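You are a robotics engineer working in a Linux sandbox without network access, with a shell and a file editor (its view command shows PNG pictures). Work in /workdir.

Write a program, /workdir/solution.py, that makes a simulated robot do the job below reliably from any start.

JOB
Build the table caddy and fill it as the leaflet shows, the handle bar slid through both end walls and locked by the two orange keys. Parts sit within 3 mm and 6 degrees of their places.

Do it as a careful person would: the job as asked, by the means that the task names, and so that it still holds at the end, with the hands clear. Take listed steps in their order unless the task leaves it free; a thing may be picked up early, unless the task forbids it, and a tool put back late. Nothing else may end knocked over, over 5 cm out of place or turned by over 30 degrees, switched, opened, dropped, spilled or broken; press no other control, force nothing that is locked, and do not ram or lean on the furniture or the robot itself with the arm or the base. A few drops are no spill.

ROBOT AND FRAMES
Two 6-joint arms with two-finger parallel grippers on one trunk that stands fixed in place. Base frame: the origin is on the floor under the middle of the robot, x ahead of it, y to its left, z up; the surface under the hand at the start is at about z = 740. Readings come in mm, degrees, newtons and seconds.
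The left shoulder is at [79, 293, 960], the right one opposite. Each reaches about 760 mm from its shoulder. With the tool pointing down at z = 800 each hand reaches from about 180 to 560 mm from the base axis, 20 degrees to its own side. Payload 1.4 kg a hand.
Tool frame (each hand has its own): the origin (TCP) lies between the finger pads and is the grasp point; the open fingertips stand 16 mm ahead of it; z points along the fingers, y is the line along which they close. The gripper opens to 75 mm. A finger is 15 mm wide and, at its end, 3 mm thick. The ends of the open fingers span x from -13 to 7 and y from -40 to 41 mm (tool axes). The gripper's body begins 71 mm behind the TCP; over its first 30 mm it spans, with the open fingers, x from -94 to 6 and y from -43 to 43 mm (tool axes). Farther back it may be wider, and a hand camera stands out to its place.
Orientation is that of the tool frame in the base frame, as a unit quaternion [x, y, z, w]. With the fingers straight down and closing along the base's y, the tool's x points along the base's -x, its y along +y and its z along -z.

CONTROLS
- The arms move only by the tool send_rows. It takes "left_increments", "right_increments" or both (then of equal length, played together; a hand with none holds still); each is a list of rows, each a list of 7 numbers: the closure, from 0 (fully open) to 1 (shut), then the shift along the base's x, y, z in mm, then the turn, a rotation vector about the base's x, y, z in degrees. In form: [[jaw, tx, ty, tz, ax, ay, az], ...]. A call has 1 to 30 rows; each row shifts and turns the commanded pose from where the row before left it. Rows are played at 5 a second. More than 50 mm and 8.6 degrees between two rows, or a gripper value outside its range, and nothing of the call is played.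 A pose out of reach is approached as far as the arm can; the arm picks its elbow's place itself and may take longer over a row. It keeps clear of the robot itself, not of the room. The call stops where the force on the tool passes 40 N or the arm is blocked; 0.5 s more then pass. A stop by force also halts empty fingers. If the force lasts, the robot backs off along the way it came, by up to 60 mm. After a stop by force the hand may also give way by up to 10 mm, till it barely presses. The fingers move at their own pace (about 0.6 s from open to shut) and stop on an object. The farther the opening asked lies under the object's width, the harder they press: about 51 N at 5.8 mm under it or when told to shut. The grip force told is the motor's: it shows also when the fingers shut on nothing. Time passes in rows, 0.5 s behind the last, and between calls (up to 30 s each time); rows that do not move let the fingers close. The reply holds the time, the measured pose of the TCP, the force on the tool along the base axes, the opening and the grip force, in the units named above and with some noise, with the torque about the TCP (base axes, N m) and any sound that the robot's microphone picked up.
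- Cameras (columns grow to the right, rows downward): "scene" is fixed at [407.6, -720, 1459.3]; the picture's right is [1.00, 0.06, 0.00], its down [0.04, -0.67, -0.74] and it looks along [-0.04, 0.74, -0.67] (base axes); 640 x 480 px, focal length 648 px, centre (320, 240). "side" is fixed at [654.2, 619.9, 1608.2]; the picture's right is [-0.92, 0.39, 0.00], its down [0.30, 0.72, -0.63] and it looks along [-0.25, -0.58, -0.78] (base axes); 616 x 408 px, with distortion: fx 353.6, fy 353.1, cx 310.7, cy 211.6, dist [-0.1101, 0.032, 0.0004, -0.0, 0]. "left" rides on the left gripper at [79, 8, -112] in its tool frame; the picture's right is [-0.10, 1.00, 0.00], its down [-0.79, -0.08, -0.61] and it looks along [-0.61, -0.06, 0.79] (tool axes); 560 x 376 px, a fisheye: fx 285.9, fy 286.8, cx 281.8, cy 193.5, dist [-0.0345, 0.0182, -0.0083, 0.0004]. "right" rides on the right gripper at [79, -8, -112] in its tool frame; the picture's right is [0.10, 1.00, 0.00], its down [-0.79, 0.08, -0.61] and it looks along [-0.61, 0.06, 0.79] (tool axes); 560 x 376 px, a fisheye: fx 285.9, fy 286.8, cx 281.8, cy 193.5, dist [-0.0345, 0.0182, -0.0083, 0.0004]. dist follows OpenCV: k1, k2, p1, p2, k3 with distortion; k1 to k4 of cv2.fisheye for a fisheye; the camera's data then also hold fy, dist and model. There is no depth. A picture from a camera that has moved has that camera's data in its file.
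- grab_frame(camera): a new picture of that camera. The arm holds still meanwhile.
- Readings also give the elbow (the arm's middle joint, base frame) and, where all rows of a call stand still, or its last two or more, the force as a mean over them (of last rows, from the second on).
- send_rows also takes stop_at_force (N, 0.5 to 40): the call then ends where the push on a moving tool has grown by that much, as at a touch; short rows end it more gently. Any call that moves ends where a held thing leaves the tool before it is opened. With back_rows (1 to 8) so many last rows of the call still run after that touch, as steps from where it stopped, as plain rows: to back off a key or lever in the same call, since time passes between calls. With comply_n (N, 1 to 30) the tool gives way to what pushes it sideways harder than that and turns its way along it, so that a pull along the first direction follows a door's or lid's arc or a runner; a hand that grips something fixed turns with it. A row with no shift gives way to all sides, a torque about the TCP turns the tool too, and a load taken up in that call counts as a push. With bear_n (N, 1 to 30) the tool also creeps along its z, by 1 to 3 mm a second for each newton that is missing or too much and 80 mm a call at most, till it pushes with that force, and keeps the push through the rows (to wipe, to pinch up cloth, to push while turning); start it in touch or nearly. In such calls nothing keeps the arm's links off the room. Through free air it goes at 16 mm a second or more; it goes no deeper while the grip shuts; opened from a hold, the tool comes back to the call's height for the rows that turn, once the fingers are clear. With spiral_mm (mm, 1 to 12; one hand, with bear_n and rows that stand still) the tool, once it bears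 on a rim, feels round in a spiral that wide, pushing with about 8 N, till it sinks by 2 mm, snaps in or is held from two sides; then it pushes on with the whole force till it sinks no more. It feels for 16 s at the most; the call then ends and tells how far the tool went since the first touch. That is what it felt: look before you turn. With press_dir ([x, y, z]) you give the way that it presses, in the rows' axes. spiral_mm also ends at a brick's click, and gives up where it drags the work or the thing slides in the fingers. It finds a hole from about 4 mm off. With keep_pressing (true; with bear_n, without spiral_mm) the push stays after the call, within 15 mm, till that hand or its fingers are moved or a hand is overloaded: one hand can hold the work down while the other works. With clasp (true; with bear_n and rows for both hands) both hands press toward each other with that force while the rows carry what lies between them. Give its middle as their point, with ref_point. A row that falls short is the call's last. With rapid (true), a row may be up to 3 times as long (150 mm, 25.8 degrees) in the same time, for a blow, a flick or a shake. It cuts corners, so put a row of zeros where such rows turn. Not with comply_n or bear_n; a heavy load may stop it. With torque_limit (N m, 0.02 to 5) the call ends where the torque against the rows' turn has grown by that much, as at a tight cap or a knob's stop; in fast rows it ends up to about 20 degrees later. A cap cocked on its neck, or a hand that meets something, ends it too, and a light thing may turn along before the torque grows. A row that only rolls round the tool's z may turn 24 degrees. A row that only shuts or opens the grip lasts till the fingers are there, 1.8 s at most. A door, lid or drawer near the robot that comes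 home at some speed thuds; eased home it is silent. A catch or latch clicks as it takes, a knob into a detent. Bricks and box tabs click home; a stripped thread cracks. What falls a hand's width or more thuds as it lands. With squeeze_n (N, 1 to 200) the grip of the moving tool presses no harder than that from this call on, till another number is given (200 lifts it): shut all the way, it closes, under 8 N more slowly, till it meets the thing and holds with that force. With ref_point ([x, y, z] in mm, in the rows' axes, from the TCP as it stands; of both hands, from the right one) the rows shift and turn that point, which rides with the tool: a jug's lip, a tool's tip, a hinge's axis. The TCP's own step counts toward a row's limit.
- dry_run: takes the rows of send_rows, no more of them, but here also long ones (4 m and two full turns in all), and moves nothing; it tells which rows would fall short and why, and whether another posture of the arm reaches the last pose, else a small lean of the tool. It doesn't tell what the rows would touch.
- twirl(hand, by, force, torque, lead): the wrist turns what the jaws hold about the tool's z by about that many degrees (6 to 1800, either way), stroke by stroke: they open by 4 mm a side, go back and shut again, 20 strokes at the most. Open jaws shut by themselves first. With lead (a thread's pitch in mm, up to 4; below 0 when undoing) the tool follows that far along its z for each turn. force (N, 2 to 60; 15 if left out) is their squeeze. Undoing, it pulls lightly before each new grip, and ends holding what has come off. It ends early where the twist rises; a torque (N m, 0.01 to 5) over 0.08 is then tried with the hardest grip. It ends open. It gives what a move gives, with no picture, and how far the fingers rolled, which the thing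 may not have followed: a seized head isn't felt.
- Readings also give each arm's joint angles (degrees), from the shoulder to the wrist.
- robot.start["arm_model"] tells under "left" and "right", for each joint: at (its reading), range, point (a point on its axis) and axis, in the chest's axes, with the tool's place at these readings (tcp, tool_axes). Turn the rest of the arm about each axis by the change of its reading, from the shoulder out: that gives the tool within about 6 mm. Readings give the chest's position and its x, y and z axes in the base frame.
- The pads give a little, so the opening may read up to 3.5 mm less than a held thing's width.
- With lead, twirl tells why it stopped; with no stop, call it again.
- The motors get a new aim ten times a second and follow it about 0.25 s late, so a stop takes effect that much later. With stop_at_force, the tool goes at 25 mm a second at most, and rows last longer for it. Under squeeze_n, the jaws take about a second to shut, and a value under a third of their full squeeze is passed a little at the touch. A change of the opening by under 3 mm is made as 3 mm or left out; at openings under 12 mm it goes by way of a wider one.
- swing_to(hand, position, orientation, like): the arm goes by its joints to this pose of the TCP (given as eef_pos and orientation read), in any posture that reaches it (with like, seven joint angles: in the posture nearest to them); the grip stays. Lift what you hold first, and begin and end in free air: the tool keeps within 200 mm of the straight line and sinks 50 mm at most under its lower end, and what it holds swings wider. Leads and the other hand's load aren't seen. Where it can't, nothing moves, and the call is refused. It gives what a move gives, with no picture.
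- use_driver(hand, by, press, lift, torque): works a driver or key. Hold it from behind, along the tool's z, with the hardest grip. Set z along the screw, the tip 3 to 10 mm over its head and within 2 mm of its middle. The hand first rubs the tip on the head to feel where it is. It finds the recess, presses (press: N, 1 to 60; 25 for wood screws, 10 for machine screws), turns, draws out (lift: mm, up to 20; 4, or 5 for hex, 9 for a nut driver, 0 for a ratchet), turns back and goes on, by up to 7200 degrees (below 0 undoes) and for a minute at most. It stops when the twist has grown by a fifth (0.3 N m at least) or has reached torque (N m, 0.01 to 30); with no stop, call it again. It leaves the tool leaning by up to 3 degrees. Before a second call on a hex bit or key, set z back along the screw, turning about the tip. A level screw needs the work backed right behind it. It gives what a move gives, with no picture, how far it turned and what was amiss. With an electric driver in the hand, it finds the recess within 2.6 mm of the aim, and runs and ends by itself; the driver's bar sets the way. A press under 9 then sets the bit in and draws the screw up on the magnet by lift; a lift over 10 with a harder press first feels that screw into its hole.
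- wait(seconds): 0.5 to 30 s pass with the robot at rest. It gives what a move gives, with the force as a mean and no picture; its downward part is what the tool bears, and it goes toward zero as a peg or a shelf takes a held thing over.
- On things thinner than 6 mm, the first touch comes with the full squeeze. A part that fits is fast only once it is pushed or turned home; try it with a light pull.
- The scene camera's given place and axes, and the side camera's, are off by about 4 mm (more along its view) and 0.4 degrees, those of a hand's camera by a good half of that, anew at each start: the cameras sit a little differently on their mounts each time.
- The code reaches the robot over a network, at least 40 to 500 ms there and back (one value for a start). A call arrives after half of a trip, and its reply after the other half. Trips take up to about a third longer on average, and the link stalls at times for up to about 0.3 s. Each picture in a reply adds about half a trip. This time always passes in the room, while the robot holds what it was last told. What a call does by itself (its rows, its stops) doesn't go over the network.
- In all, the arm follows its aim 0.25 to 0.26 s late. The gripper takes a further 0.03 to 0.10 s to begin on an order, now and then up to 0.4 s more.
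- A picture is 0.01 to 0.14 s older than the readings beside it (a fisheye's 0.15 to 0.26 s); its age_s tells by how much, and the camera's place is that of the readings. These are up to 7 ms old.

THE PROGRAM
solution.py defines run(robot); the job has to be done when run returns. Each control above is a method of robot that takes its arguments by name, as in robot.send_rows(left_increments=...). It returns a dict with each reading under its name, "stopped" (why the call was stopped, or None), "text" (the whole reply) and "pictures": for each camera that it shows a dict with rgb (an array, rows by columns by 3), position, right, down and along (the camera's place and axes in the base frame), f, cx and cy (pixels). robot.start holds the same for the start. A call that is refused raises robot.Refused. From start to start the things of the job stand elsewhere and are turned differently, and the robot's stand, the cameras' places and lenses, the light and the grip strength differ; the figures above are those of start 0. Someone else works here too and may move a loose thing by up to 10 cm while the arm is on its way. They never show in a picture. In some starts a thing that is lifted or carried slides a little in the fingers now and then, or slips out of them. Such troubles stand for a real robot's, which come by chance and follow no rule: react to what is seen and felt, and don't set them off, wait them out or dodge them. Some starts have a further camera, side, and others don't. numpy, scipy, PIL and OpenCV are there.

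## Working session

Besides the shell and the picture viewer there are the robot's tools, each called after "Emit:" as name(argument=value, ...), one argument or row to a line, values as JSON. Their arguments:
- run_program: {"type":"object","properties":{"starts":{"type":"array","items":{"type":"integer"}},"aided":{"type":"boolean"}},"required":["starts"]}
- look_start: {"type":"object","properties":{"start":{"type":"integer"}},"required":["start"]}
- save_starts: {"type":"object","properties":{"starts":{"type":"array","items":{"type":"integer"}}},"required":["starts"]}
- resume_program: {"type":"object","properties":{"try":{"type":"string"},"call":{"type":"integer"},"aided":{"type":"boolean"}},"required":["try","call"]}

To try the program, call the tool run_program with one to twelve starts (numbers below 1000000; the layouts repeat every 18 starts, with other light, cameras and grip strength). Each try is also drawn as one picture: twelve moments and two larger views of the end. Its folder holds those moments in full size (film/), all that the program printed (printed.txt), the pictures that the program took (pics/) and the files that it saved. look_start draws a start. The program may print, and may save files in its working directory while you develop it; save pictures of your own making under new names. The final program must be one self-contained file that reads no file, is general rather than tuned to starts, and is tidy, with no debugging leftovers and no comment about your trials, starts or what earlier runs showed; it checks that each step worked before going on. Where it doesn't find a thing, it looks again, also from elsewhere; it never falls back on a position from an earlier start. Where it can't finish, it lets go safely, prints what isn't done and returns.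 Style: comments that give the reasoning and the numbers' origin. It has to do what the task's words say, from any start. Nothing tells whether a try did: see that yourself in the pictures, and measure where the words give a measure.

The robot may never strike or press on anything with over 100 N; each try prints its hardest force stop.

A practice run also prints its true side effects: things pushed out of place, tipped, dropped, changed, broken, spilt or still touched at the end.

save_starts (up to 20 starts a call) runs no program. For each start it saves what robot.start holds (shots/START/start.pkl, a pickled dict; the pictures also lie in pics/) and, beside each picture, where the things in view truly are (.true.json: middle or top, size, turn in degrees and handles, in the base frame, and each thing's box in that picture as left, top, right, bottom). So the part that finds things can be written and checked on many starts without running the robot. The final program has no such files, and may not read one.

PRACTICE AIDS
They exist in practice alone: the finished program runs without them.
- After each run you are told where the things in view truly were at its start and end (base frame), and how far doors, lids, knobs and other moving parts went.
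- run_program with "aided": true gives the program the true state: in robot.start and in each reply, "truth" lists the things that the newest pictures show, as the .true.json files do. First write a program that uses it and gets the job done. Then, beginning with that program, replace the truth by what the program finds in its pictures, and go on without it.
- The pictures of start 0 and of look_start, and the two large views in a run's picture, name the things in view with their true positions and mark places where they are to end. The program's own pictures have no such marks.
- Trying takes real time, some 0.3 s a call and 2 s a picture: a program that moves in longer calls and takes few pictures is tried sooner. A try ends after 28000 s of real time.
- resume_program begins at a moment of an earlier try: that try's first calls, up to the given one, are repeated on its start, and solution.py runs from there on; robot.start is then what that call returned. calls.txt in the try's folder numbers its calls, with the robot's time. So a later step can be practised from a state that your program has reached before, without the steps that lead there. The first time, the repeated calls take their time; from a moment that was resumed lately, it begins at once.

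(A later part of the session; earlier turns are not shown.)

```bash
cd /workdir; cat dev/s10_shapes.py dev/s50_hand.py
```

```text
from s00_math import *

# ---------------------------------------------------------------- the parts' shapes

# Paints. CUT: the dark laser-cut edges; HIDDEN: the robot itself.
NOTHING, GREEN, WOOD, ORANGE, GREY, CUT, RED, YELLOW, BLACK, WHITE, HIDDEN = range(11)


class Shape:
    """What all shapes share: their convex hull, to keep clear of. Axes: the frame they are drawn in."""
    axes, marks = np.eye(4), None

    def wrap_up(self, corners):
        self.corners = np.array(corners, float)
        self.box = np.array([self.corners.min(0), self.corners.max(0)])
        self.faces = np.unique(ConvexHull(self.corners).equations.round(6), axis=0)
        self.slants = self.faces[np.abs(self.faces[:, :3]).max(1) < 0.999]

    def distance(self, points):
        """A close lower bound on each point's distance from the hull; negative inside."""
        beyond = np.maximum(self.box[0] - points, points - self.box[1])
        far = np.linalg.norm(np.maximum(beyond, 0), axis=1) + np.minimum(beyond.max(1), 0)
        return np.maximum(far, (points @ self.slants[:, :3].T + self.slants[:, 3]).max(1, initial=-np.inf))

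    def crossings(self, eye, rays):
        """Which rays pass through the box, and where they enter and leave it along each axis."""
        ends = (self.box[:, None] - eye) / np.where(np.abs(rays) < 1e-9, 1e-9, rays)
        enter, leave = ends.min(0), ends.max(0)
        near = np.flatnonzero((enter.max(1) < leave.min(1)) & (leave.min(1) > 0))
        return near, enter[near], leave[near]


class Plate(Shape):
    """An outline with holes, cut from a sheet that spans low..high along its normal."""

    def __init__(self, loops, low, high, paint, upright=False, bare_below=-1e9, step=3.0):
        self.low, self.high, self.paint, self.bare_below = low, high, paint, bare_below
        self.axes = pose(r=np.c_[X, Z, -Y] if upright else np.eye(3))
        self.loops = []
        for i, loop in enumerate(loops):   # material lies to the left of each side
            loop = np.array(loop, float)
            area = np.sum(loop[:, 0] * np.roll(loop[:, 1], -1) - loop[:, 1] * np.roll(loop[:, 0], -1))
            self.loops.append(loop if (area > 0) == (i == 0) else loop[::-1])
        self.start = np.vstack(self.loops)
        self.side = np.vstack([np.roll(loop, -1, 0) - loop for loop in self.loops])
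        self.wrap_up([(*corner, height) for corner in self.loops[0] for height in (low, high)])
        self.mask = np.zeros(np.int32((self.box[1, 1::-1] - self.box[0, 1::-1]) * 8 + 2), np.uint8)
        cv2.fillPoly(self.mask, [np.int32(np.round((loop - self.box[0, :2]) * 128)) for loop in self.loops], 1, shift=4)
        self.marks = self._edge_marks(step)

    def _edge_marks(self, step):
        """Points along all edges: place, direction, the two faces' normals, the first face's paint."""
        marks = []
        for index, (start, side) in enumerate(zip(self.start, self.side)):
            length = np.linalg.norm(side)
            if length < 4:
                continue
            count = max(2, int(length / step))
            along = np.r_[side / length, 0]
            for share in (1 + (length - 2) * (np.arange(count) + 0.5) / count) / length:
                a, b = start + share * side
                paint = WOOD if b < self.bare_below else self.paint
                for height, sign in ((self.low, -1), (self.high, 1)):
                    marks.append([a, b, height, *along, 0, 0, sign, along[1], -along[0], 0, paint, index])
        outward = unit(np.c_[self.side[:, 1], -self.side[:, 0]])[:len(self.loops[0])]
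        for corner, after, before in zip(self.loops[0], outward, np.roll(outward, 1, 0)):
            if before[0] * after[1] - before[1] * after[0] > 0.05:
                for share in (0.35, 0.65):
                    height = self.low + share * (self.high - self.low)
                    marks.append([*corner, height, 0, 0, 1, *before, 0, *after, 0, CUT, -1])
        return np.array(marks)

    def cast(self, eye, rays):
        """Distance and paint at which each ray (in the plate's axes) meets the plate."""
        far, paint = np.full(len(rays), np.inf), np.zeros(len(rays), int)
        near, enter, leave = self.crossings(eye, rays)
        if len(near) == 0:
            return far, paint
        d, enter, leave = rays[near, :2], enter[:, 2], leave[:, 2]
        spot = eye[:2] + enter[:, None] * d
        cell = np.int32(np.clip(np.round((spot - self.box[0, :2]) * 8), -1, np.array(self.mask.shape[::-1]) - 1))
        on_face = (self.mask[cell[:, 1], cell[:, 0]] > 0) & (cell.min(1) >= 0) & (enter > 0)
        far[near[on_face]] = enter[on_face]
        paint[near[on_face]] = np.where(spot[on_face, 1] < self.bare_below, WOOD, self.paint)
        near, d, enter, leave = near[~on_face], d[~on_face], enter[~on_face], leave[~on_face]
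        offset = self.start - eye[:2]
        det = np.outer(d[:, 0], self.side[:, 1]) - np.outer(d[:, 1], self.side[:, 0])
        det[det == 0] = 1e-12
        t = (offset[:, 0] * self.side[:, 1] - offset[:, 1] * self.side[:, 0]) / det
        share = (np.outer(d[:, 1], offset[:, 0]) - np.outer(d[:, 0], offset[:, 1])) / det
        hit = (share >= 0) & (share <= 1) & (t > np.maximum(enter, 0)[:, None]) & (t < leave[:, None])
        far[near] = np.where(hit, t, np.inf).min(1, initial=np.inf)
        paint[near] = np.where(np.isfinite(far[near]), CUT, NOTHING)
        return far, paint


class Lump(Shape):
    """A convex solid."""

    def __init__(self, corners, paint=HIDDEN):
        self.paint = paint
        self.wrap_up(corners)

    def cast(self, eye, rays):
        far = np.full(len(rays), np.inf)
        near = self.crossings(eye, rays)[0]
        slope = rays[near] @ self.faces[:, :3].T
        t = -(self.faces[:, :3] @ eye + self.faces[:, 3]) / np.where(slope == 0, 1e-12, slope)
        enter, leave = np.where(slope < 0, t, -np.inf).max(1), np.where(slope < 0, np.inf, t).min(1)
        far[near] = np.where((enter < leave) & (enter > 0), enter, np.inf)
        return far, np.where(np.isfinite(far), self.paint, NOTHING)

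    def outline_marks(self, step=3.0):
        """Points along all edges, in Plate's form; they show where one of the edge's two faces is turned away."""
        hull, marks = ConvexHull(self.corners), []
        for i, others in enumerate(hull.neighbors):
            for j in others[others > i]:
                if hull.equations[i, :3] @ hull.equations[j, :3] < 0.9999:
                    a, b = self.corners[np.intersect1d(hull.simplices[i], hull.simplices[j])]
                    count = max(1, round(np.linalg.norm(b - a) / step))
                    marks += [[*(a + (b - a) * (k + 0.5) / count), *unit(b - a), *hull.equations[i, :3], *hull.equations[j, :3],
                               self.paint, -1] for k in range(count)]
        return np.array(marks)


class Bottle(Shape):
    """A stack of convex round pieces, each given by (radius, height) pairs. The second is the cap."""

    def __init__(self, profiles, paint):
        self.profiles, self.paint = profiles, paint
        ring = np.radians(np.arange(0, 360, 15))
        self.pieces = [Lump([(r * np.cos(a), r * np.sin(a), z) for r, z in profile for a in ring], paint) for profile in profiles]
        self.marks = np.vstack([piece.outline_marks(4.0) for piece in self.pieces])
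        self.wrap_up(np.vstack([piece.corners for piece in self.pieces]))

    def cast(self, eye, rays):
        far = np.min([piece.cast(eye, rays)[0] for piece in self.pieces], 0)
        return far, np.where(np.isfinite(far), self.paint, NOTHING)

    def distance(self, points):
        radius, height = np.hypot(points[:, 0], points[:, 1]), points[:, 2]
        beyond = np.array([[radius - max(r for r, _ in profile), np.maximum(profile[0][1] - height, height - profile[-1][1])]
                           for profile in self.profiles])
        return (np.linalg.norm(np.maximum(beyond, 0), axis=1) + np.minimum(beyond.max(1), 0)).min(0)


class Balls(Shape):
    """An arm, as far as it hides things."""

    def __init__(self, centres, radii):
        self.centres, self.radii = centres, radii

    def cast(self, eye, rays):
        along = rays @ (self.centres - eye).T
        inside = self.radii ** 2 - np.sum((self.centres - eye) ** 2, 1) + along ** 2
        enter = along - np.sqrt(np.maximum(inside, 0))
        far = np.where((inside > 0) & (enter > 0), enter, np.inf).min(1)
        return far, np.where(np.isfinite(far), HIDDEN, NOTHING)


def oblong(x, y, width, height):
    return [(x + i * width / 2, y + j * height / 2) for i, j in ((-1, -1), (1, -1), (1, 1), (-1, 1))]


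def rounded(width, height, radius):
    arcs = [(np.array(corner), np.radians(180 + 90 * i + np.array([0, 22.5, 45, 67.5, 90])))
            for i, corner in enumerate(oblong(0, 0, width - 2 * radius, height - 2 * radius))]
    return np.vstack([corner + radius * np.c_[np.cos(a), np.sin(a)] for corner, a in arcs])


def notches(mouth, root):
    """The three chamfered notches along an edge, from -x to +x."""
    half, lead = SLOT / 2, np.sign(root - mouth) * 2.5
    shape = [(-half - 1.5, mouth), (-half, mouth + lead), (-half, root), (half, root), (half, mouth + lead), (half + 1.5, mouth)]
    return [(x + dx, z) for x in (-PITCH, 0, PITCH) for dx, z in shape]


def diamonds(x, z, spread, size):
    return [[(x + i * spread + k * size, z + j * spread + m * size) for k, m in ((1, 0), (0, 1), (-1, 0), (0, -1))]
            for i, j in ((1, 0), (0, 1), (-1, 0), (0, -1))]


def mirrored(half):
    return half + [(-x, z) for x, z in half[::-1]]


# Sizes in mm, measured from close pictures of the parts. Walls have x along them, z up and their
# origin in the middle of the edge that stands on the base.
PITCH, SLOT = 56.0, 6.4       # between the walls; width of a notch for the 6 mm sheet
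BAR_Z, KEY_X = 125.3, 62.8    # the bar's slot over the base; the keys' holes from the bar's middle
TABS = [(x + dx, z) for x in (-28, 28) for dx, z in ((-10, 0), (-10, -7), (-9, -9), (9, -9), (10, -7), (10, 0))]
TABBED = [(-70, 0)] + TABS + [(70, 0), (70, 48)] + notches(48, 23.7)[::-1] + [(-70, 48)]
SIDE_WALL = Plate([TABBED] + diamonds(-28, 24, 7, 4.3) + diamonds(28, 24, 7, 4.3), -3, 3, GREEN, True, -0.01)
DIVIDER = Plate([TABBED], -3, 3, WOOD, True)
CROSS = Plate([[(-70, 0)] + notches(0, 24.3) + [(70, 0), (70, 48), (-70, 48)]], -3, 3, WOOD, True)
END_WALL = Plate([notches(0, 24.3) + mirrored([(70, 0), (70, 56), (20, 133), (12, 138)]), oblong(0, BAR_Z, 16.6, 6.6)]
                 + diamonds(0, 82, 8.5, 5.3), -3, 3, GREEN, True)
BAR = Plate([mirrored([(86, -8), (89, -7), (89, 7), (86, 8)]), oblong(-KEY_X, 0, 6.6, 7.6), oblong(KEY_X, 0, 6.6, 7.6)],
            -3, 3, WOOD)
KEY = Plate([mirrored([(2.5, -17), (3.5, -15), (3.5, 0), (7, 0), (10, 12), (10, 26), (6, 30)])], -3, 3, ORANGE, True, -0.01, 2)
BASE = Plate([rounded(150, 150, 8)] + [oblong(x, y, 20.4, 6.3) for x in (-28, 28) for y in (-PITCH, 0, PITCH)], -12, 0, WOOD)
LEFT_RACK = Plate([rounded(160, 125, 6)], -18, 0, GREY, step=5)
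RIGHT_RACK = Plate([rounded(170, 125, 6)], -18, 0, GREY, step=5)
KEY_BLOCK = Plate([rounded(50, 90, 6)], -24, 0, GREY)
CRADLE = Lump([(x, y, z) for x in (-54, 54) for y in (-19, 19) for z in (-18, -6)])   # under the bar
SHAKER = [[(19, 0), (21, 2.5), (21, 60), (16, 66)], [(17, 66), (17, 75.5), (12, 79.5), (5, 81)]]
SQUEEZER = [[(19, 0), (21, 2.5), (21, 68), (14, 76)], [(15, 76), (15, 84.5), (4, 86)], [(4, 86), (1.5, 102)]]

# The gripper in tool axes. Each finger is a wedge with a gusset toward -x; y counts from its pad.
FINGER = np.array([(8, -1, 17), (8, 4, 17), (-14, -1, 17), (-14, 4, 17), (8, 0, -71), (8, 25, -60), (8, 25, -71),
                   (-92, 0, -71), (-92, 0, -62), (-92, 9, -71)], float)
FINGERS = [Lump(FINGER * (1, side, 1)) for side in (1, -1)]
PALM = Lump([(x, y, z) for x in (-94, 8) for y in (-44, 44) for z in (-64, -105)])
WRIST = Lump([(x, y, z) for x in (-78, -10) for y in (-34, 34) for z in (-105, -210)])
TIP = np.array([(5.5, 0, 15.5), (-5, 0, 15.5), (5.5, 3.1, 15.5), (-5, 3.1, 15.5), (-18.9, 0, 0), (-28, 0, -14), (7, 0, -14), (7, 7.1, -14)])


def fingertip(side):
    """The exact end of a finger. Its own camera sees it, which tells how that camera sits."""
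    tip = Lump(TIP * (1, side, 1), BLACK)
    tip.marks = tip.outline_marks(1.5)
    tip.marks = tip.marks[tip.marks[:, 2] > -12]
    return tip


def hand_bodies(tool, opening):
    return [(PALM, tool), (WRIST, tool)] + [(finger, tool @ pose((0, side * opening / 2, 0))) for finger, side in zip(FINGERS, (1, -1))]


# The same as balls (x, y, z, radius), to plan moves with.
FINGER_BALLS = np.array([(3.5, 1.5, 13.5, 2), (3.5, 2, 7, 3), (3, 3, -1, 4), (3, 3, -8, 4), (2, 4, -16, 6), (0, 7, -30, 9), (-2, 12, -50, 13),
                         (-3.5, 2, 6, 3), (-7, 3, -3, 4), (-11, 3, -15, 5), (-17, 4, -30, 6), (-28, 4, -48, 8),
                         # closely spaced along the gusset's edge, which may come down on a wall's top
                         (-3.5, 1.5, 13.5, 2), (-8, 1.5, 9.5, 2.5), (-12, 1.5, 5, 2.5), (-16, 1.5, 0.5, 2.5), (-19.5, 1.5, -4.5, 2.5),
                         (-22.5, 1.5, -9.5, 2.5), (-25.5, 1.5, -15, 3), (-29, 2, -21, 4), (-34, 2, -28, 5), (-41, 2, -36, 5),
                         (-49, 3, -45, 6), (-59, 3, -53, 6), (-70, 4, -61, 8), (-86, 4, -65, 8)])
BODY_BALLS = np.array([(x, y, -84, 18) for x in (-82, -57, -32, -6) for y in (-32, 0, 32)]
                      + [(-44, 0, -120, 37), (88, 0, -120, 22), (55, 0, -126, 13), (20, 0, -132, 13)], float)


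def hand_balls(opening):
    finger = FINGER_BALLS + (0, opening / 2, 0, 0)
    return np.vstack([finger, finger * (1, -1, 1, 1), BODY_BALLS])


def skin(shape, step=16.0):
    """Small balls all over a carried part."""
    if isinstance(shape, Bottle):
        return np.array([(x, y, z, 10) for x, y in oblong(0, 0, 16, 16) for z in (9, 28, 47, 64)])
    loop = shape.loops[0][ConvexHull(shape.loops[0]).vertices]
    rim = np.vstack([np.linspace(a, b, int(np.ceil(np.linalg.norm(b - a) / step)), endpoint=False)
                     for a, b in zip(loop, np.roll(loop, -1, 0))])
    rim = np.vstack([rim, (rim[::2] + rim.mean(0)) / 2])
    half = (shape.high - shape.low) / 2
    rim = rim - half * unit(rim - rim.mean(0))
    return np.c_[put(shape.axes, np.c_[rim, np.full(len(rim), shape.low + half)]), np.full(len(rim), half)]
from s40_belief import *

# ---------------------------------------------------------------- moving an arm

WIDE = 75.0   # the gripper's full opening
# Friction holds each joint still until its aim is about this many degrees ahead.
STICTION = np.array([0.06, 0.24, 0.1, 0.46, 0.46, 0.55])


class Trouble(Exception):
    """A step can't go on as planned."""


class Hand:
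    """One arm with its gripper and camera. Poses are true ones; q are angles as the robot reads them."""

    def __init__(self, robot, belief, side):
        start = robot.start
        self.robot, self.side = robot, side
        self.chain = Chain(start["arm_model"][side], start["chest position"])
        self.arm, self.tool = Linkage(belief, self.chain), Frame(belief)
        self.aim, self.closure = read_pose(start, side), 0.0
        self.load, self.span = None, None   # the part in hand, and its width between the pads
        self.pinching = False               # whether it is held by a web, which is no good for putting it in
        self.lens = View(start["pictures"][side])
        self.camera = Frame(belief).attach(self.tool, inv(self.aim) @ self.lens.told, free(2.5, 0.3))
        self.tips = [Frame(belief, "fingertip", fingertip(sign)) for sign in (1, -1)]
        self.read(start)

    def read(self, reply):
        self.q = self.chain.read(read_pose(reply, self.side), reply[self.side + "_joint angles"])
        self.opening, self.force = reply[self.side + "_gripper_width"], np.linalg.norm(reply[self.side + "_contact_force"])
        self.arm.read(self.q)
        self.tool.attach(self.arm, np.eye(4), free(0.12, 0.06))   # the readings' noise

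    def pose(self):
        return self.tool.pose()

    def solve(self, tools):
        return self.arm.solve(np.asarray(tools) @ inv(self.tool.local()))

    def holds(self, width):
        """The pads give, so the opening reads up to 3.5 mm less than a held thing's width."""
        return -4.5 < self.opening - width < 1.5

    def balls(self, q, extra):
        """Centres and radii of balls that cover the arm: `extra` (in tool axes) first, then eleven for the links."""
        tool, joint, axis = self.arm.place(np.atleast_2d(q))
        upper, fore = joint[:, 2] - joint[:, 1], joint[:, 3] - joint[:, 2]
        back = unit(np.cross(fore, axis[:, 2]))   # the forearm's housing lies to this side of its axis
        links = [(joint[:, 4], 42), (joint[:, 4] - 52 * axis[:, 4], 44), (joint[:, 3], 44)]
        links += [(joint[:, 2] + share * fore + 50 * (1 - share) * back, radius) for share, radius in ((0.75, 42), (0.5, 42), (0.25, 74))]
        links += [(joint[:, 2] + 20 * back, 66)] + [(joint[:, 1] + share * upper, 40) for share in (0.75, 0.5, 0.25, 0)]
        centres, radii = zip(*links)
        return np.concatenate([put_all(tool, extra[:, :3]), np.stack(centres, 1)], 1), np.r_[extra[:, 3], radii]

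    def send(self, aims, **options):
        """Play commanded poses, one a row. True if all of them ran."""
        for first in range(0, len(aims), 30):
            rows, aim = [], self.aim
            for goal in aims[first:first + 30]:   # the robot rounds each row to a tenth, so the rest goes into the next one
                shift, spin = np.round(gap(aim, goal), 1)
                aim = pose(aim[:3, 3] + shift, turn(np.radians(spin)) @ aim[:3, :3])
                rows.append([round(self.closure, 2), *shift.tolist(), *spin.tolist()])
            reply = self.robot.send_rows(**{self.side + "_increments": rows}, **options)
            self.read(reply)
            ran = not reply["stopped"] and not any("out of reach" in key for key in reply)
            self.aim = aim if ran else read_pose(reply, self.side)   # the robot goes on from where it got to
            if self.load is not None and not self.holds(self.span):
                part, self.load = self.load, None
                part.lose()
                raise Trouble(f"the {part.name} slipped out of the fingers")
            if not ran:
                return False
        return True

    def follow(self, path, rest=1, pressed=False, **options):
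        """Go through these angles, one set a row, each joint's aim leading by its friction."""
        way, aims = np.clip((self.chain.solve(self.aim) - self.q) / STICTION, -1, 1), []
        for before, q in zip([self.q] + list(path), path):
            way = np.clip(way + (q - before) / 0.12, -1, 1)
            aims.append(q + way * STICTION)
        poses = [self.aim]
        for aim in self.chain.place(np.array(aims + aims[-1:] * rest))[0]:   # no row may be longer than 50 mm or 8.6 degrees
            last, (shift, spin) = poses[-1], gap(poses[-1], aim)
            count = int(max(np.linalg.norm(shift) / 48, np.linalg.norm(spin) / 8.3)) + 1
            poses += [blend(last, aim, (i + 1) / count) for i in range(count)]
        ran = self.send(poses[1:], **options)
        self.trail(way, path[-1], pressed, ran)
        if ran and not pressed and self.force < 8:
            self.learn(path[-1])
        return ran

    def learn(self, goal):
        """A miss in free air is up to 3 mm of chance, and for the rest sag or a commanded pose that isn't where it was thought.

        The robot moves that pose without a word when it has to keep clear of itself, so a large miss counts nearly in full."""
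        shift, spin = gap(*self.chain.place(np.array([self.q, goal]))[0])
        large = soft(np.linalg.norm(shift), 3, 7)
        self.aim = pose(self.aim[:3, 3] - (0.12 + 0.55 * large) * np.clip(shift, -5, 5), turn(np.radians(-0.12 * spin)) @ self.aim[:3, :3])

    def trace(self, tools, **options):
        path = self.solve(tools)
        if np.any(self.chain.margin(path) < [0, 0, -5, 0, 0, 0]):
            raise Trouble(f"the {self.side} hand can't reach")
        return self.follow(path, **options)

    def glide(self, goal, pace=8.0, **options):
        """A straight line at `pace` mm a row, slower at its end."""
        now = self.pose()
        shift, spin = gap(now, goal)
        count = int(max(np.linalg.norm(shift) / pace, np.linalg.norm(spin) / (pace / 3)) * 1.3) + 1
        shares = np.sin(np.pi / 2 * np.arange(1, count + 1) / count)
        return self.trace([blend(now, goal, share) for share in shares], **options)

    def arrive(self, goal, within=1.0, pace=8.0):
        """Go straight to a pose in free air and correct what friction left over."""
        misses = []
        for _ in range(3):
            shift, spin = gap(self.pose(), goal)
            if np.linalg.norm(shift) < within and np.linalg.norm(spin) < 0.5 * within:
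                return
            misses.append(shift)
            # friction doesn't leave 4 mm twice running and the same way
            if (len(misses) > 2 and min(unit(shift) @ miss for miss in misses[1:]) > 4) or not self.glide(goal, pace):
                raise Trouble(f"the {self.side} hand ran into something")

    def travel(self, corners):
        """Follow straight lines in joint space, slowing down at each corner."""
        path = []
        for a, b in zip([self.q] + corners, corners):
            tools = self.chain.place(np.linspace(a, b, 9))[0]
            steps = np.array([[np.linalg.norm(part) for part in gap(p, n)] for p, n in zip(tools, tools[1:])])
            rows = max(8 * np.max(steps / (32, 7)), np.abs(b - a).max() / 7)   # 160 mm and 35 degrees a second
            speed = np.minimum(1, (np.minimum(np.arange(int(rows) + 3), np.arange(int(rows) + 3)[::-1]) + 1) / 3)
            path += list(a + (b - a) * (np.cumsum(speed) / speed.sum())[:, None])
        if not self.follow(path):
            raise Trouble(f"the {self.side} hand was stopped on its way")

    def relax(self):
        """Stop pushing: aim at where the arm is."""
        self.send([self.chain.place(self.q)[0]] * 2)

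    def open(self, width):
        self.closure = 1 - width / WIDE
        self.send([self.aim] * 2)

    def shut(self, force=200):
        self.closure = 1.0
        self.send([self.aim] * 4, squeeze_n=force)
```

```bash
cd /workdir; cat dev/s40_belief.py; cat runs/047_start47/log.txt | sed -n '/mark sauce/,$p' | head -120; ls runs/047_start47/ck
```

```text
from s30_chain import *

# ---------------------------------------------------------------- what is believed about the scene

EXACT = np.zeros(6)
SEEN = 0.3   # a thing counts as seen if this share of its edges is found


def flat(mm, degrees):
    """Doubt about something that stands on a level surface."""
    return np.array([mm, mm, 0, 0, 0, degrees], float)


def free(mm, degrees):
    return np.array([mm] * 3 + [degrees] * 3, float)


class Frame:
    """A pose relative to a parent frame (or to the room), with six uncertain numbers of its own."""

    def __init__(self, belief, name="", shape=None):
        self.belief, self.name, self.shape = belief, name, shape
        self.slot = belief.extend(np.zeros(6), EXACT)
        self.parent, self.anchor = None, None

    def attach(self, parent, local, doubt):
        self.parent, self.anchor = parent, local
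        self.belief.renew(self.slot, 0, doubt)
        return self

    def spot(self, place, doubt, camera, height):
        """Put the frame where a camera sees it stand: if that camera is off, so is the frame, along the rays that meet `height`."""
        belief, slopes, point = self.belief, camera.slopes(), np.r_[place[:2, 3], height]
        self.attach(None, place, doubt)
        ray, moves = point - camera.pose()[:3, 3], slopes[:3] + np.cross(slopes[3:].T, point).T
        follows = np.zeros((6, len(belief.x)))
        follows[:2], follows[5] = (place[:3, :3].T @ (moves - np.outer(ray / ray[2], moves[2])))[:2], np.degrees(slopes[5]) * (doubt[5] > 0)
        belief.cov[self.slot] += follows @ belief.cov
        belief.cov[:, self.slot] += belief.cov @ follows.T

    def loosen(self, doubt, about=None):
        """Add doubt, along the frame's own axes or those of another pose."""
        spread = np.diag(doubt) if about is None else np.linalg.solve(twists(self.pose()), twists(about)) * doubt
        self.belief.cov[self.slot, self.slot] += spread @ spread.T

    def known(self):
        return self.anchor is not None and (self.parent is None or self.parent.known())

    def local(self):
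        return self.anchor @ nudge(self.belief.x[self.slot])

    def pose(self):
        return self.local() if self.parent is None else self.parent.pose() @ self.local()

    def slopes(self):
        """The frame's twist for each number of the belief."""
        slopes = np.zeros((6, len(self.belief.x))) if self.parent is None else self.parent.slopes()
        slopes[:, self.slot] += twists(self.pose())
        return slopes

    def doubt(self, other=None):
        """Sigmas of the pose along its own axes, relative to another frame."""
        slopes = np.linalg.solve(twists(self.pose()), self.slopes() - (0 if other is None else other.slopes()))
        return np.sqrt(np.maximum(np.diag(slopes @ self.belief.cov @ slopes.T), 0))


class Belief:
    """A Kalman filter over the arms' errors, the cameras' mounts and the poses of all things."""

    def __init__(self):
        self.x, self.cov = np.zeros(0), np.zeros((0, 0))
        self.rng = np.random.default_rng(0)

    def extend(self, mean, doubt):
        slot = slice(len(self.x), len(self.x) + len(mean))
        self.x, self.cov = np.r_[self.x, mean], np.pad(self.cov, (0, len(mean)))
        self.renew(slot, mean, doubt)
        return slot

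    def renew(self, slot, mean, doubt):
        self.x[slot], self.cov[slot], self.cov[:, slot] = mean, 0, 0
        self.cov[slot, slot] = np.diag(np.square(doubt))

    def relate(self, things, camera):
        """Each thing's motion against the camera, along its own axes, for each number of the belief."""
        seen_from = camera.slopes()
        return np.vstack([np.linalg.solve(twists(thing.pose()), thing.slopes() - seen_from) for thing in things])

    def outline(self, view, camera, things, others):
        """The things' edge points, with how they move in the picture when each thing moves along its axes."""
        view.pose = camera.pose()
        places = [thing.pose() for thing in things]
        edges = view.edges([(thing.shape, place) for thing, place in zip(things, places)] + others(things), len(things))
        slopes, moves = view.slopes(edges["point"]), np.zeros((len(edges["at"]), 2, 6 * len(things)))
        for i, place in enumerate(places):
            rows = edges["body"] == i
            moves[rows, :, 6 * i:6 * i + 6] = slopes[rows] @ twists(place)
        return edges, moves

    def fit(self, view, camera, things, others):
        """Update from one picture, the best known things first. Gives each visible thing's share of edges found.

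        others(things) lists all other bodies that may hide something."""
        support = {}
        while True:
            things = [thing for thing in things if thing not in support]
            if not things:
                return support
            edges, moves = self.outline(view, camera, things, others)
            visible = [i for i in range(len(things)) if np.sum(edges["body"] == i) >= 8]
            if not visible:
                return support
            relation = self.relate(things, camera)
            cov = relation @ self.cov @ relation.T

            def spreads(cov):
                blur = np.sqrt(np.maximum(np.sum(moves @ cov * moves, (1, 2)), 0))
                return {i: np.mean(blur[edges["body"] == i]) for i in visible}

            spread = spreads(cov)
            leader = min(visible, key=lambda i: (spread[i] + 1) / np.sum(edges["body"] == i) ** 0.25)
            own = slice(6 * leader, 6 * leader + 6)
            left = spreads(cov - cov[:, own] @ np.linalg.solve(cov[own, own] + 1e-6 * np.eye(6), cov[own]))
            batch = [things[i] for i in visible if left[i] < 2.0]   # all that is fixed once the leader is
            support.update(self.settle(view, camera, batch, others))

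    def settle(self, view, camera, things, others):
        """Fit things that move together. If the picture doesn't bear the fit out, the belief stays as it was."""
        start, count = self.x.copy(), 6 * len(things)
        edges, moves = self.outline(view, camera, things, others)
        relation = self.relate(things, camera)
        cov = relation @ self.cov @ relation.T
        spread = np.mean(np.sqrt(np.maximum(np.sum(moves @ cov * moves, (1, 2)), 0)))
        if spread > 2 and np.any(edges["paint"] != WHITE):
            power, ways = np.linalg.eigh(cov)
            keep = power > 1e-3
            causes = view.hunt(edges, moves @ (ways[:, keep] * np.sqrt(power[keep])), spread, self.rng)
            self.x = start + self.cov @ relation.T @ (ways[:, keep] / np.sqrt(power[keep])) @ causes
        for reach in (6, 3.5, 2.2, 2) if spread > 1 else (3.5, 2):
            edges, moves = self.outline(view, camera, things, others)
            if len(moves) == 0:
                self.x = start
                view.shown.update(dict.fromkeys(things, 0))
                return dict.fromkeys(things, 0.0)
            offset, trust = view.seek(edges, reach)
            # Besides the poses, each kind of edge may look a little fat or thin, and each shape is a little off its drawing.
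            slopes = np.c_[np.sum(moves * edges["normal"][:, :, None], 1), edges["sign"][:, None] == np.arange(-1, 3)]
            relation = np.vstack([self.relate(things, camera), np.zeros((4, len(start)))])
            cov = relation @ self.cov @ relation.T + np.diag(np.r_[np.tile(free(0.06, 0.05), len(things)), [0.4, 0.2, 0.2, 0.2]] ** 2)
            prior, step = np.linalg.inv(cov), np.zeros(count + 4)
            moved = relation @ (self.x - start)
            for width in (0.45 * reach, 0.3 * reach, 0.25 * reach, 0.25 * reach):
                weight = trust / (1 + ((offset - slopes @ step) / width) ** 2) / 0.55 ** 2
                after = np.linalg.inv(slopes.T @ (slopes * weight[:, None]) + prior)
                step = after @ (slopes.T @ (weight * offset) - prior @ moved)
            gain = self.cov @ relation.T @ prior
            self.x = start + gain @ (moved + step)
        found = (trust > 0.3) & (np.abs(offset - slopes @ step) < 0.8)
        view.shown.update({thing: max(np.sum(edges["body"] == i), 8) for i, thing in enumerate(things)})
        support = {thing: np.sum(found[edges["body"] == i]) / view.shown[thing] for i, thing in enumerate(things)}
        view.fitted.append(dict(edges, found=found, trust=trust, miss=offset - slopes @ step))   # dev
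        missing = [thing for thing in things if support[thing] < SEEN]
        if missing:
            self.x = start
            rest = [thing for thing in things if thing not in missing]
            support.update(self.settle(view, camera, rest, others) if rest else {})
        else:
            self.cov = self.cov - gain @ (cov - after) @ gain.T
            self.cov = (self.cov + self.cov.T) / 2
        view.pose = camera.pose()
        return support


class Linkage:
    """Where an arm's tool truly is: the readings' angles are off by a few degrees, and the wrist sags."""

    def __init__(self, belief, chain):
        self.belief, self.chain, self.q, self.memo = belief, chain, None, None
        self.root = Frame(belief).attach(None, pose(chain.root), free(12, 0.7))
        self.offsets = belief.extend(np.zeros(6), np.full(6, 2.8))
        self.sag = belief.extend([0, 0.06, 0, 1, 1, 0], [0, 0.15, 0.4, 0.5, 0.5, 0])   # degrees per N m
        self.play = belief.extend(np.zeros(6), EXACT)

    def known(self):
        return True

    def read(self, q):
        """Take new readings. The gears' play is open again in each joint that moved, and the rest drifts a little."""
        moved = np.full(6, 90.0) if self.q is None else np.abs(q - self.q)
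        self.q, self.memo, belief, keep = q, None, self.belief, np.exp(-moved / 0.5)
        belief.x[self.play] *= keep
        belief.cov[self.play] *= keep[:, None]
        belief.cov[:, self.play] *= keep
        belief.cov[self.play, self.play] += np.diag((1 - keep ** 2) * np.array([0.1, 0.06, 0.08, 0.1, 0.15, 0.15]) ** 2)
        belief.cov[self.offsets, self.offsets] += np.eye(6) * 0.01 ** 2 * moved.max() / 10

    def errors(self, q):
        x = self.belief.x
        return x[self.offsets] + x[self.sag] * self.chain.loads(q) + x[self.play]

    def footing(self):
        return self.root.pose() @ pose(-self.chain.root)

    def place(self, q):
        """As Chain.place, but as things truly are at these readings."""
        footing = self.footing()
        tool, points, axes = self.chain.place(q + self.errors(q))
        return footing @ tool, put(footing, points), axes @ footing[:3, :3].T

    def pose(self):
        if self.memo is None or not np.array_equal(self.memo[0], self.belief.x):
            self.memo = self.belief.x.copy(), self.place(self.q)[0]
        return self.memo[1]

    def solve(self, tool):
        """The readings at which the tool truly stands at these poses."""
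        true = self.chain.solve(inv(self.footing()) @ tool)
        return true - self.errors(true - self.belief.x[self.offsets])

    def slopes(self):
        footing, slopes = self.footing(), self.root.slopes()
        joints = twists(footing) @ np.diag([1, 1, 1, *np.degrees([1, 1, 1])]) @ self.chain.twists(self.q + self.errors(self.q))
        slopes[:, self.offsets], slopes[:, self.play], slopes[:, self.sag] = joints, joints, joints * self.chain.loads(self.q)
        return slopes
121.pk
153.pk
20.pk
204.pk
247.pk
321.pk
354.pk
57.pk
87.pk
```

```bash
cd /workdir; grep -n "" runs/047_start47/log.txt | sed -n '/sauce bottle/,$p' | cut -c1-190 | tail -n +1 | head -150
```

```text
9:[20 28s]    guess sauce bottle [(0.91, array([376.5, 206. ])), (0.1, array([390.5, 241. ])), (0.1, array([362.5, 171. ]))]
10:[20 28s]    guess mustard bottle [(0.77, array([593.5, 419.5])), (0.15, array([614.5, 454.5])), (0.11, array([569. , 384.5]))]
11:[20 28s] TRUE  
12:[20 28s] CHECKPOINT 20 survey
13:[20 28s]    site [328.5  38. ] 30 8.91 15.55 1 
14:[20 28s]    site [328.5  38. ] -60 9.16 inf 1 
15:[20 28s]    site [328.5  38. ] -75 9.16 inf 1 
16:[20 28s]    site [346.5  56. ] -60 9.21 39.07 1 
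17:[20 28s]    site [328.5  56. ] 30 9.24 15.89 1 
18:[20 28s]    site [454.5  38. ] -60 9.25 18.12 0 
19:[20 28s]    site [346.5  56. ] -75 9.25 inf 1 
20:[20 28s]    site [328.5  56. ] -60 9.26 inf 1 
21:[20 28s]    site [328.5  38. ] -45 9.26 inf 1 
22:[20 28s]    site [328.5  56. ] -90 9.29 18.21 1 
23:[20 28s]    site [328.5  56. ] -45 9.31 inf 1 
24:[20 28s]    site [328.5  56. ] -75 9.31 inf 1 
25:[20 28s]    site [328.5  74. ] -90 9.33 18.24 1 
26:[20 28s]    site [346.5  74. ] -15 9.37 15.83 1 
27:[20 28s]    site [328.5  74. ] -45 9.43 inf 1 
28:[20 28s]    site [328.5  56. ] 0 9.44 15.83 1 
29:[20 28s] move base left [ 28.61 -68.7   11.9 ] [ 0.99 -0.    0.14] [328.5  38. ] -150.0 45
30:[20 28s] pepper shaker right [ 0.    0.   82.45] [ 0.  0. -1.]
31:[24 56s]    slots [3. 0.]
32:[24 56s]   look r leftra:84 base:71 sidewa:84 tabbed:82 pepper:74 sauceb:60 handle:100 
33:[27 61s]    slots [3. 0.]
34:[27 61s]   look r leftra:84 base:64 sidewa:78 tabbed:87 pepper:64 sauceb:60 handle:100 
35:[28 65s]    shut 34.0
36:[33 76s]   look r rightr:100 keyblo:94 crossd:100 endwal:100 sauceb:83 handle:100 key:97 key:100 pepper:75 
37:[37 84s] base left [ 28.61 -68.7   11.9 ] [ 0.14 -0.   -0.99]
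38:[41 91s]    slots [12.72  0.  ]
39:[41 91s]   look l rightr:86 base:87 endwal:82 endwal:90 sauceb:61 
40:[45 95s]    slots [11.76  0.  ]
41:[45 95s]   look l rightr:95 base:75 endwal:100 endwal:100 sauceb:53 
42:[49 101s] pinch (array([ 1.07, -0.06, -2.16]), array([ 0.11,  0.09, -0.13]))
43:[50 103s]    shut 15.3
44:[52 113s]    dragged 15.3
45:[57 120s]    slots [12.97  0.  ]
46:[57 120s]   look l rightr:89 crossd:86 endwal:77 endwal:76 handle:85 base:86 
47:[57 120s]    site [331.11  37.  ] -150 6.34 13.11 0 here
48:[57 120s]    site [328.5  38. ] 30 7.97 14.73 0 
49:[57 120s]    site [328.5  38. ] -60 8.2 inf 0 
50:[57 120s]    site [328.5  38. ] -75 8.21 inf 0 
51:[57 120s]    site [346.5  56. ] -60 8.26 38.37 0 
52:[57 120s]    site [328.5  56. ] 30 8.29 15.1 0 
53:[57 120s]    site [346.5  56. ] -75 8.29 inf 0 
54:[57 120s]    site [328.5  56. ] -60 8.3 inf 0 
55:[57 120s]    site [328.5  38. ] -45 8.32 inf 0 
56:[57 120s]    site [328.5  56. ] -90 8.33 17.34 0 
57:[57 120s]    site [328.5  56. ] -45 8.35 inf 0 
58:[57 120s]    site [328.5  56. ] -75 8.36 inf 0 
59:[57 120s]    site [328.5  74. ] -90 8.37 17.39 0 
60:[57 120s]    site [346.5  74. ] -15 8.41 15.02 0 
61:[57 120s]    site [328.5  74. ] -45 8.48 inf 0 
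62:[57 120s]    site [328.5  56. ] 0 8.48 14.99 0 
63:[57 120s] TRUE  
64:[57 120s] CHECKPOINT 57 base
65:[57 120s] side wall left [ 0.  0. 31.] [ 0.  0. -1.]
66:[61 136s]    slots [6.88 0.  ]
67:[61 136s]   look l leftra:80 base:80 tabbed:91 sidewa:60 saltsh:82 sauceb:51 sidewa:26 
68:[65 142s]    slots [0. 0.]
69:[65 142s]   look l leftra:72 base:70 tabbed:70 sidewa:73 saltsh:100 sauceb:51 sidewa:19 
70:[66 144s]    shut 5.4
71:[71 160s]    slots [18.  0.]
72:[71 160s]   look r leftra:98 rightr:100 base:90 tabbed:52 sidewa:78 crossd:96 endwal:94 sauceb:27 handle:87 sidewa:77 
73:[73 163s]    slots [11.16  0.  ]
74:[73 163s]   look l rightr:81 base:84 sidewa:92 endwal:40 sauceb:14 
75:[76 166s]    slots [18.  0.]
76:[76 166s]   look r leftra:97 rightr:100 base:92 tabbed:57 sidewa:68 crossd:98 endwal:96 handle:88 sidewa:83 
77:[78 168s]    slots [12.  0.]
78:[78 168s]   look l rightr:74 base:90 sidewa:89 endwal:57 sauceb:11 
79:[79 171s] gate 8.5 [-0.27 -0.33 12.64 -0.15  0.07  0.17] [0.31 0.14 3.17 0.25 0.06 0.06] F [-2.5, 1.1, 0.7]
80:[80 173s] home [-0.36  0.53 -1.18  0.26  0.06  0.  ] F [-0.1, 4.2, 11.7]
81:[85 179s]   look l rightr:78 base:86 endwal:0 endwal:14 sauceb:17 sidewa:86 
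82:[87 181s]   look r leftra:97 rightr:100 base:91 sidewa:80 tabbed:66 sidewa:56 crossd:100 endwal:91 sauceb:81 handle:91 
83:[87 181s] checked side wall [ 0.06 -0.28  0.12 -0.27  0.04  0.01]
84:[87 181s] TRUE  
85:[87 181s] CHECKPOINT 87 side wall
86:[87 181s] tabbed divider left [ 0.  0. 31.] [ 0.  0. -1.]
87:[91 189s]   look l leftra:100 sidewa:72 saltsh:72 sauceb:50 tabbed:84 
88:[96 196s]    guess sauce bottle [(0.8, array([376.5, 206. ])), (0.16, array([359., 241.])), (0.04, array([411.5, 192. ]))]
89:[96 196s]   look l leftra:100 sidewa:68 saltsh:66 sauceb:100 tabbed:91 
90:[97 198s]    shut 5.4
91:[103 217s]   look r leftra:91 rightr:97 base:89 sidewa:95 sidewa:34 crossd:85 sauceb:70 handle:92 tabbed:88 
92:[105 219s]   look l rightr:73 base:86 sidewa:65 tabbed:93 crossd:84 endwal:60 endwal:65 sauceb:50 
93:[108 222s]   look r leftra:69 rightr:97 base:93 sidewa:93 sidewa:32 crossd:85 sauceb:67 handle:91 tabbed:86 
94:[110 224s]   look l rightr:71 base:86 sidewa:67 tabbed:95 crossd:96 endwal:70 endwal:65 sauceb:55 
95:[113 229s] gate 8.5 [-0.86  0.28 12.58  0.07  0.09  0.06] [ 0.22  0.24  3.24 -0.25 -0.06  0.15] F [-0.8, -0.3, 0.5]
96:[114 231s] home [-0.06 -0.55 -0.65 -0.17 -0.15  0.17] F [0.7, 0.5, 12.6]
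97:[119 238s]   look l rightr:94 base:81 crossd:94 endwal:70 endwal:80 sauceb:58 sidewa:67 tabbed:97 
98:[121 240s]   look r leftra:81 rightr:100 base:95 sidewa:91 tabbed:74 sidewa:33 crossd:90 sauceb:69 mustar:100 handle:92 
99:[121 240s] checked tabbed divider [ 0.45 -0.03  0.01  0.04 -0.13  0.07]
100:[121 240s] TRUE  
101:[121 240s] CHECKPOINT 121 tabbed divider
102:[121 240s] side wall left [ 0.  0. 31.] [ 0.  0. -1.]
103:[127 249s]    guess sauce bottle [(0.82, array([376.5, 206. ])), (0.16, array([359., 241.])), (0.05, array([411.5, 206. ]))]
104:[127 249s]   look l leftra:82 sauceb:100 mustar:12 sidewa:75 
105:[130 254s]   look l leftra:96 sauceb:4 sidewa:77 
106:[131 256s]    shut 5.4
107:[137 274s]   look r leftra:78 rightr:100 base:95 sidewa:60 tabbed:98 crossd:92 endwal:72 endwal:93 saltsh:36 sauceb:77 handle:92 sidewa:72 pepper:0 
108:[139 277s]   look l leftra:96 rightr:73 base:99 sidewa:81 tabbed:89 sidewa:96 crossd:96 endwal:70 endwal:61 sauceb:68 mustar:88 handle:88 
109:[142 280s]   look r leftra:95 rightr:100 base:96 sidewa:61 tabbed:96 sidewa:71 crossd:93 endwal:75 endwal:93 sauceb:77 handle:93 pepper:5 
110:[144 282s]   look l leftra:98 rightr:80 base:93 sidewa:81 tabbed:88 sidewa:91 crossd:94 endwal:71 endwal:67 sauceb:60 mustar:91 handle:90 
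111:[145 285s] gate 8.5 [ 0.61 -0.19 13.28 -0.11 -0.21 -0.13] [-0.71  0.09  3.07 -0.23  0.07  0.  ] F [-0.5, -0.3, 0.9]
112:[146 286s] home [ 0.9  -0.44 -0.76  0.01  0.   -0.14] F [1.6, -0.3, 10.5]
113:[151 293s]   look l leftra:98 rightr:65 sidewa:78 crossd:95 endwal:76 endwal:69 sauceb:68 mustar:92 handle:89 base:96 tabbed:89 sidewa:84 
114:[153 295s]   look r leftra:89 rightr:100 base:99 sidewa:61 tabbed:96 sidewa:64 crossd:93 endwal:81 endwal:95 saltsh:73 sauceb:72 handle:94 pepper:0 
115:[153 295s] checked side wall [-0.05  0.02 -0.03 -0.02 -0.01  0.02]
116:[153 295s] TRUE  
117:[153 295s] CHECKPOINT 153 side wall
118:[153 295s] cross divider right [30.43 -0.   46.66] [-0.64  0.   -0.77]
119:[159 307s]    guess pepper shaker [(0.35, array([ 271.5, -186. ])), (0.29, array([ 261., -151.])), (0.22, array([ 306.5, -242. ]))]
120:[159 307s]   look r leftra:90 rightr:97 keyblo:100 base:98 sidewa:96 tabbed:81 sidewa:99 endwal:73 endwal:73 handle:82 key:100 key:100 pepper:100 crossd:78 
121:[164 313s]    guess pepper shaker [(0.4, array([ 271.5, -158. ])), (0.35, array([ 250.5, -123. ])), (0.24, array([ 275., -193.]))]
122:[164 313s]   look r rightr:97 keyblo:100 base:96 sidewa:17 tabbed:83 sidewa:100 endwal:54 endwal:74 handle:83 key:92 crossd:88 pepper:100 
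123:[165 316s]    shut 5.1
124:[173 336s]    guess sauce bottle [(0.34, array([376.5, 199. ])), (0.19, array([394., 115.])), (0.17, array([390.5, 157. ]))]
125:[173 336s]   look l keyblo:90 sidewa:68 tabbed:87 sidewa:72 endwal:57 endwal:90 sauceb:100 key:39 key:60 crossd:88 
126:[175 338s]   look r leftra:91 base:56 sidewa:75 tabbed:76 sidewa:77 crossd:95 saltsh:79 sauceb:68 mustar:77 
127:[181 344s]    guess sauce bottle [(0.38, array([376.5, 199. ])), (0.18, array([408. , 125.5])), (0.16, array([404.5, 160.5]))]
128:[181 344s]   look l keyblo:90 sidewa:63 tabbed:97 sidewa:66 endwal:62 endwal:84 sauceb:100 key:25 key:60 crossd:88 
129:[183 346s]   look r leftra:92 base:50 sidewa:78 tabbed:79 sidewa:80 crossd:91 saltsh:74 sauceb:72 mustar:75 
130:[184 349s] gate 48 [-0.95 -0.08 51.96  0.01 -0.02  0.32] [ 0.34  0.47 43.8   0.03 -0.02  0.12] F [-0.2, -0.1, 0.1]
131:[189 353s]    guess sauce bottle [(0.39, array([376.5, 199. ])), (0.18, array([408. , 125.5])), (0.16, array([383.5, 164. ]))]
132:[189 353s]   look l keyblo:100 sidewa:57 tabbed:100 sidewa:57 endwal:53 endwal:86 key:32 key:60 crossd:88 sauceb:100 
133:[191 355s]   look r leftra:98 base:91 sidewa:66 tabbed:84 sidewa:86 crossd:60 saltsh:95 sauceb:72 mustar:79 
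134:[192 358s] gate 26 [-0.79 -0.32 29.92  0.02 -0.05  0.26] [ 0.14  0.1  22.18  0.04  0.01  0.06] F [-0.4, -0.5, 0.4]
135:[193 361s] home [-0.39 -0.17 -0.81 -0.22  0.17 -0.13] F [-0.7, -1.3, 7.4]
136:[200 369s]    guess pepper shaker [(0.41, array([ 299.5, -256. ])), (0.22, array([ 250.5, -112.5])), (0.16, array([ 261. , -238.5]))]
137:[202 370s]    guess sauce bottle [(0.41, array([376.5, 199. ])), (0.18, array([390.5, 157. ])), (0.17, array([401., 122.]))]
138:[202 370s]   look l keyblo:62 sidewa:59 tabbed:84 sidewa:80 crossd:72 endwal:3 endwal:81 key:39 key:72 sauceb:100 pepper:100 
139:[204 372s]   look r leftra:97 base:97 sidewa:85 tabbed:75 sidewa:85 crossd:31 saltsh:86 sauceb:85 mustar:70 handle:58 
140:[204 372s]    refit cross divider 0.32 0.39
141:[204 372s]    refit cross divider 0.32 0.25
142:[204 372s] checked cross divider [ 0.04 -0.08  0.22  0.12 -0.1  -0.08]
143:[204 372s] TRUE  
144:[204 372s] CHECKPOINT 204 cross divider
145:[204 372s] salt shaker left [-4.54  0.   81.36] [ 0.45  0.   -0.89]
146:[208 381s]   look l leftra:91 saltsh:74 mustar:46 
147:[213 388s]   look l leftra:97 saltsh:66 mustar:45 
148:[216 393s]    shut 34.0
149:[222 413s]   look r leftra:99 base:98 sidewa:78 tabbed:93 sidewa:72 crossd:84 sauceb:0 mustar:82 handle:74 saltsh:75 
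150:[224 415s]   look l rightr:86 base:91 sidewa:55 tabbed:78 sidewa:56 crossd:69 endwal:75 endwal:82 saltsh:76 pepper:95 handle:75 
151:[224 415s]    SLID [ 1.69 -0.28  0.32  0.06  0.51 -0.  ]
152:[228 419s]   look r leftra:100 base:97 sidewa:83 tabbed:93 sidewa:72 crossd:77 sauceb:58 mustar:63 handle:79 saltsh:45 
153:[228 419s]    refit salt shaker 0.45 0.57
154:[228 419s]    refit salt shaker 0.45 0.62
155:[230 421s]   look l rightr:85 base:89 sidewa:58 tabbed:76 sidewa:62 crossd:62 endwal:74 endwal:80 saltsh:78 pepper:95 handle:50 
156:[233 426s] gate 48 [-0.38 -0.88 52.39 -0.19  0.04 -0.07] [-0.63 -0.71 42.61 -0.07  0.21  0.17] F [0.0, 0.2, 0.2]
157:[236 430s]   look r leftra:85 base:96 sidewa:84 tabbed:92 sidewa:72 crossd:100 saltsh:46 sauceb:66 mustar:0 handle:78 
158:[238 432s]   look l rightr:94 keyblo:100 base:92 sidewa:64 tabbed:86 sidewa:69 crossd:67 endwal:73 endwal:80 saltsh:53 pepper:94 
```

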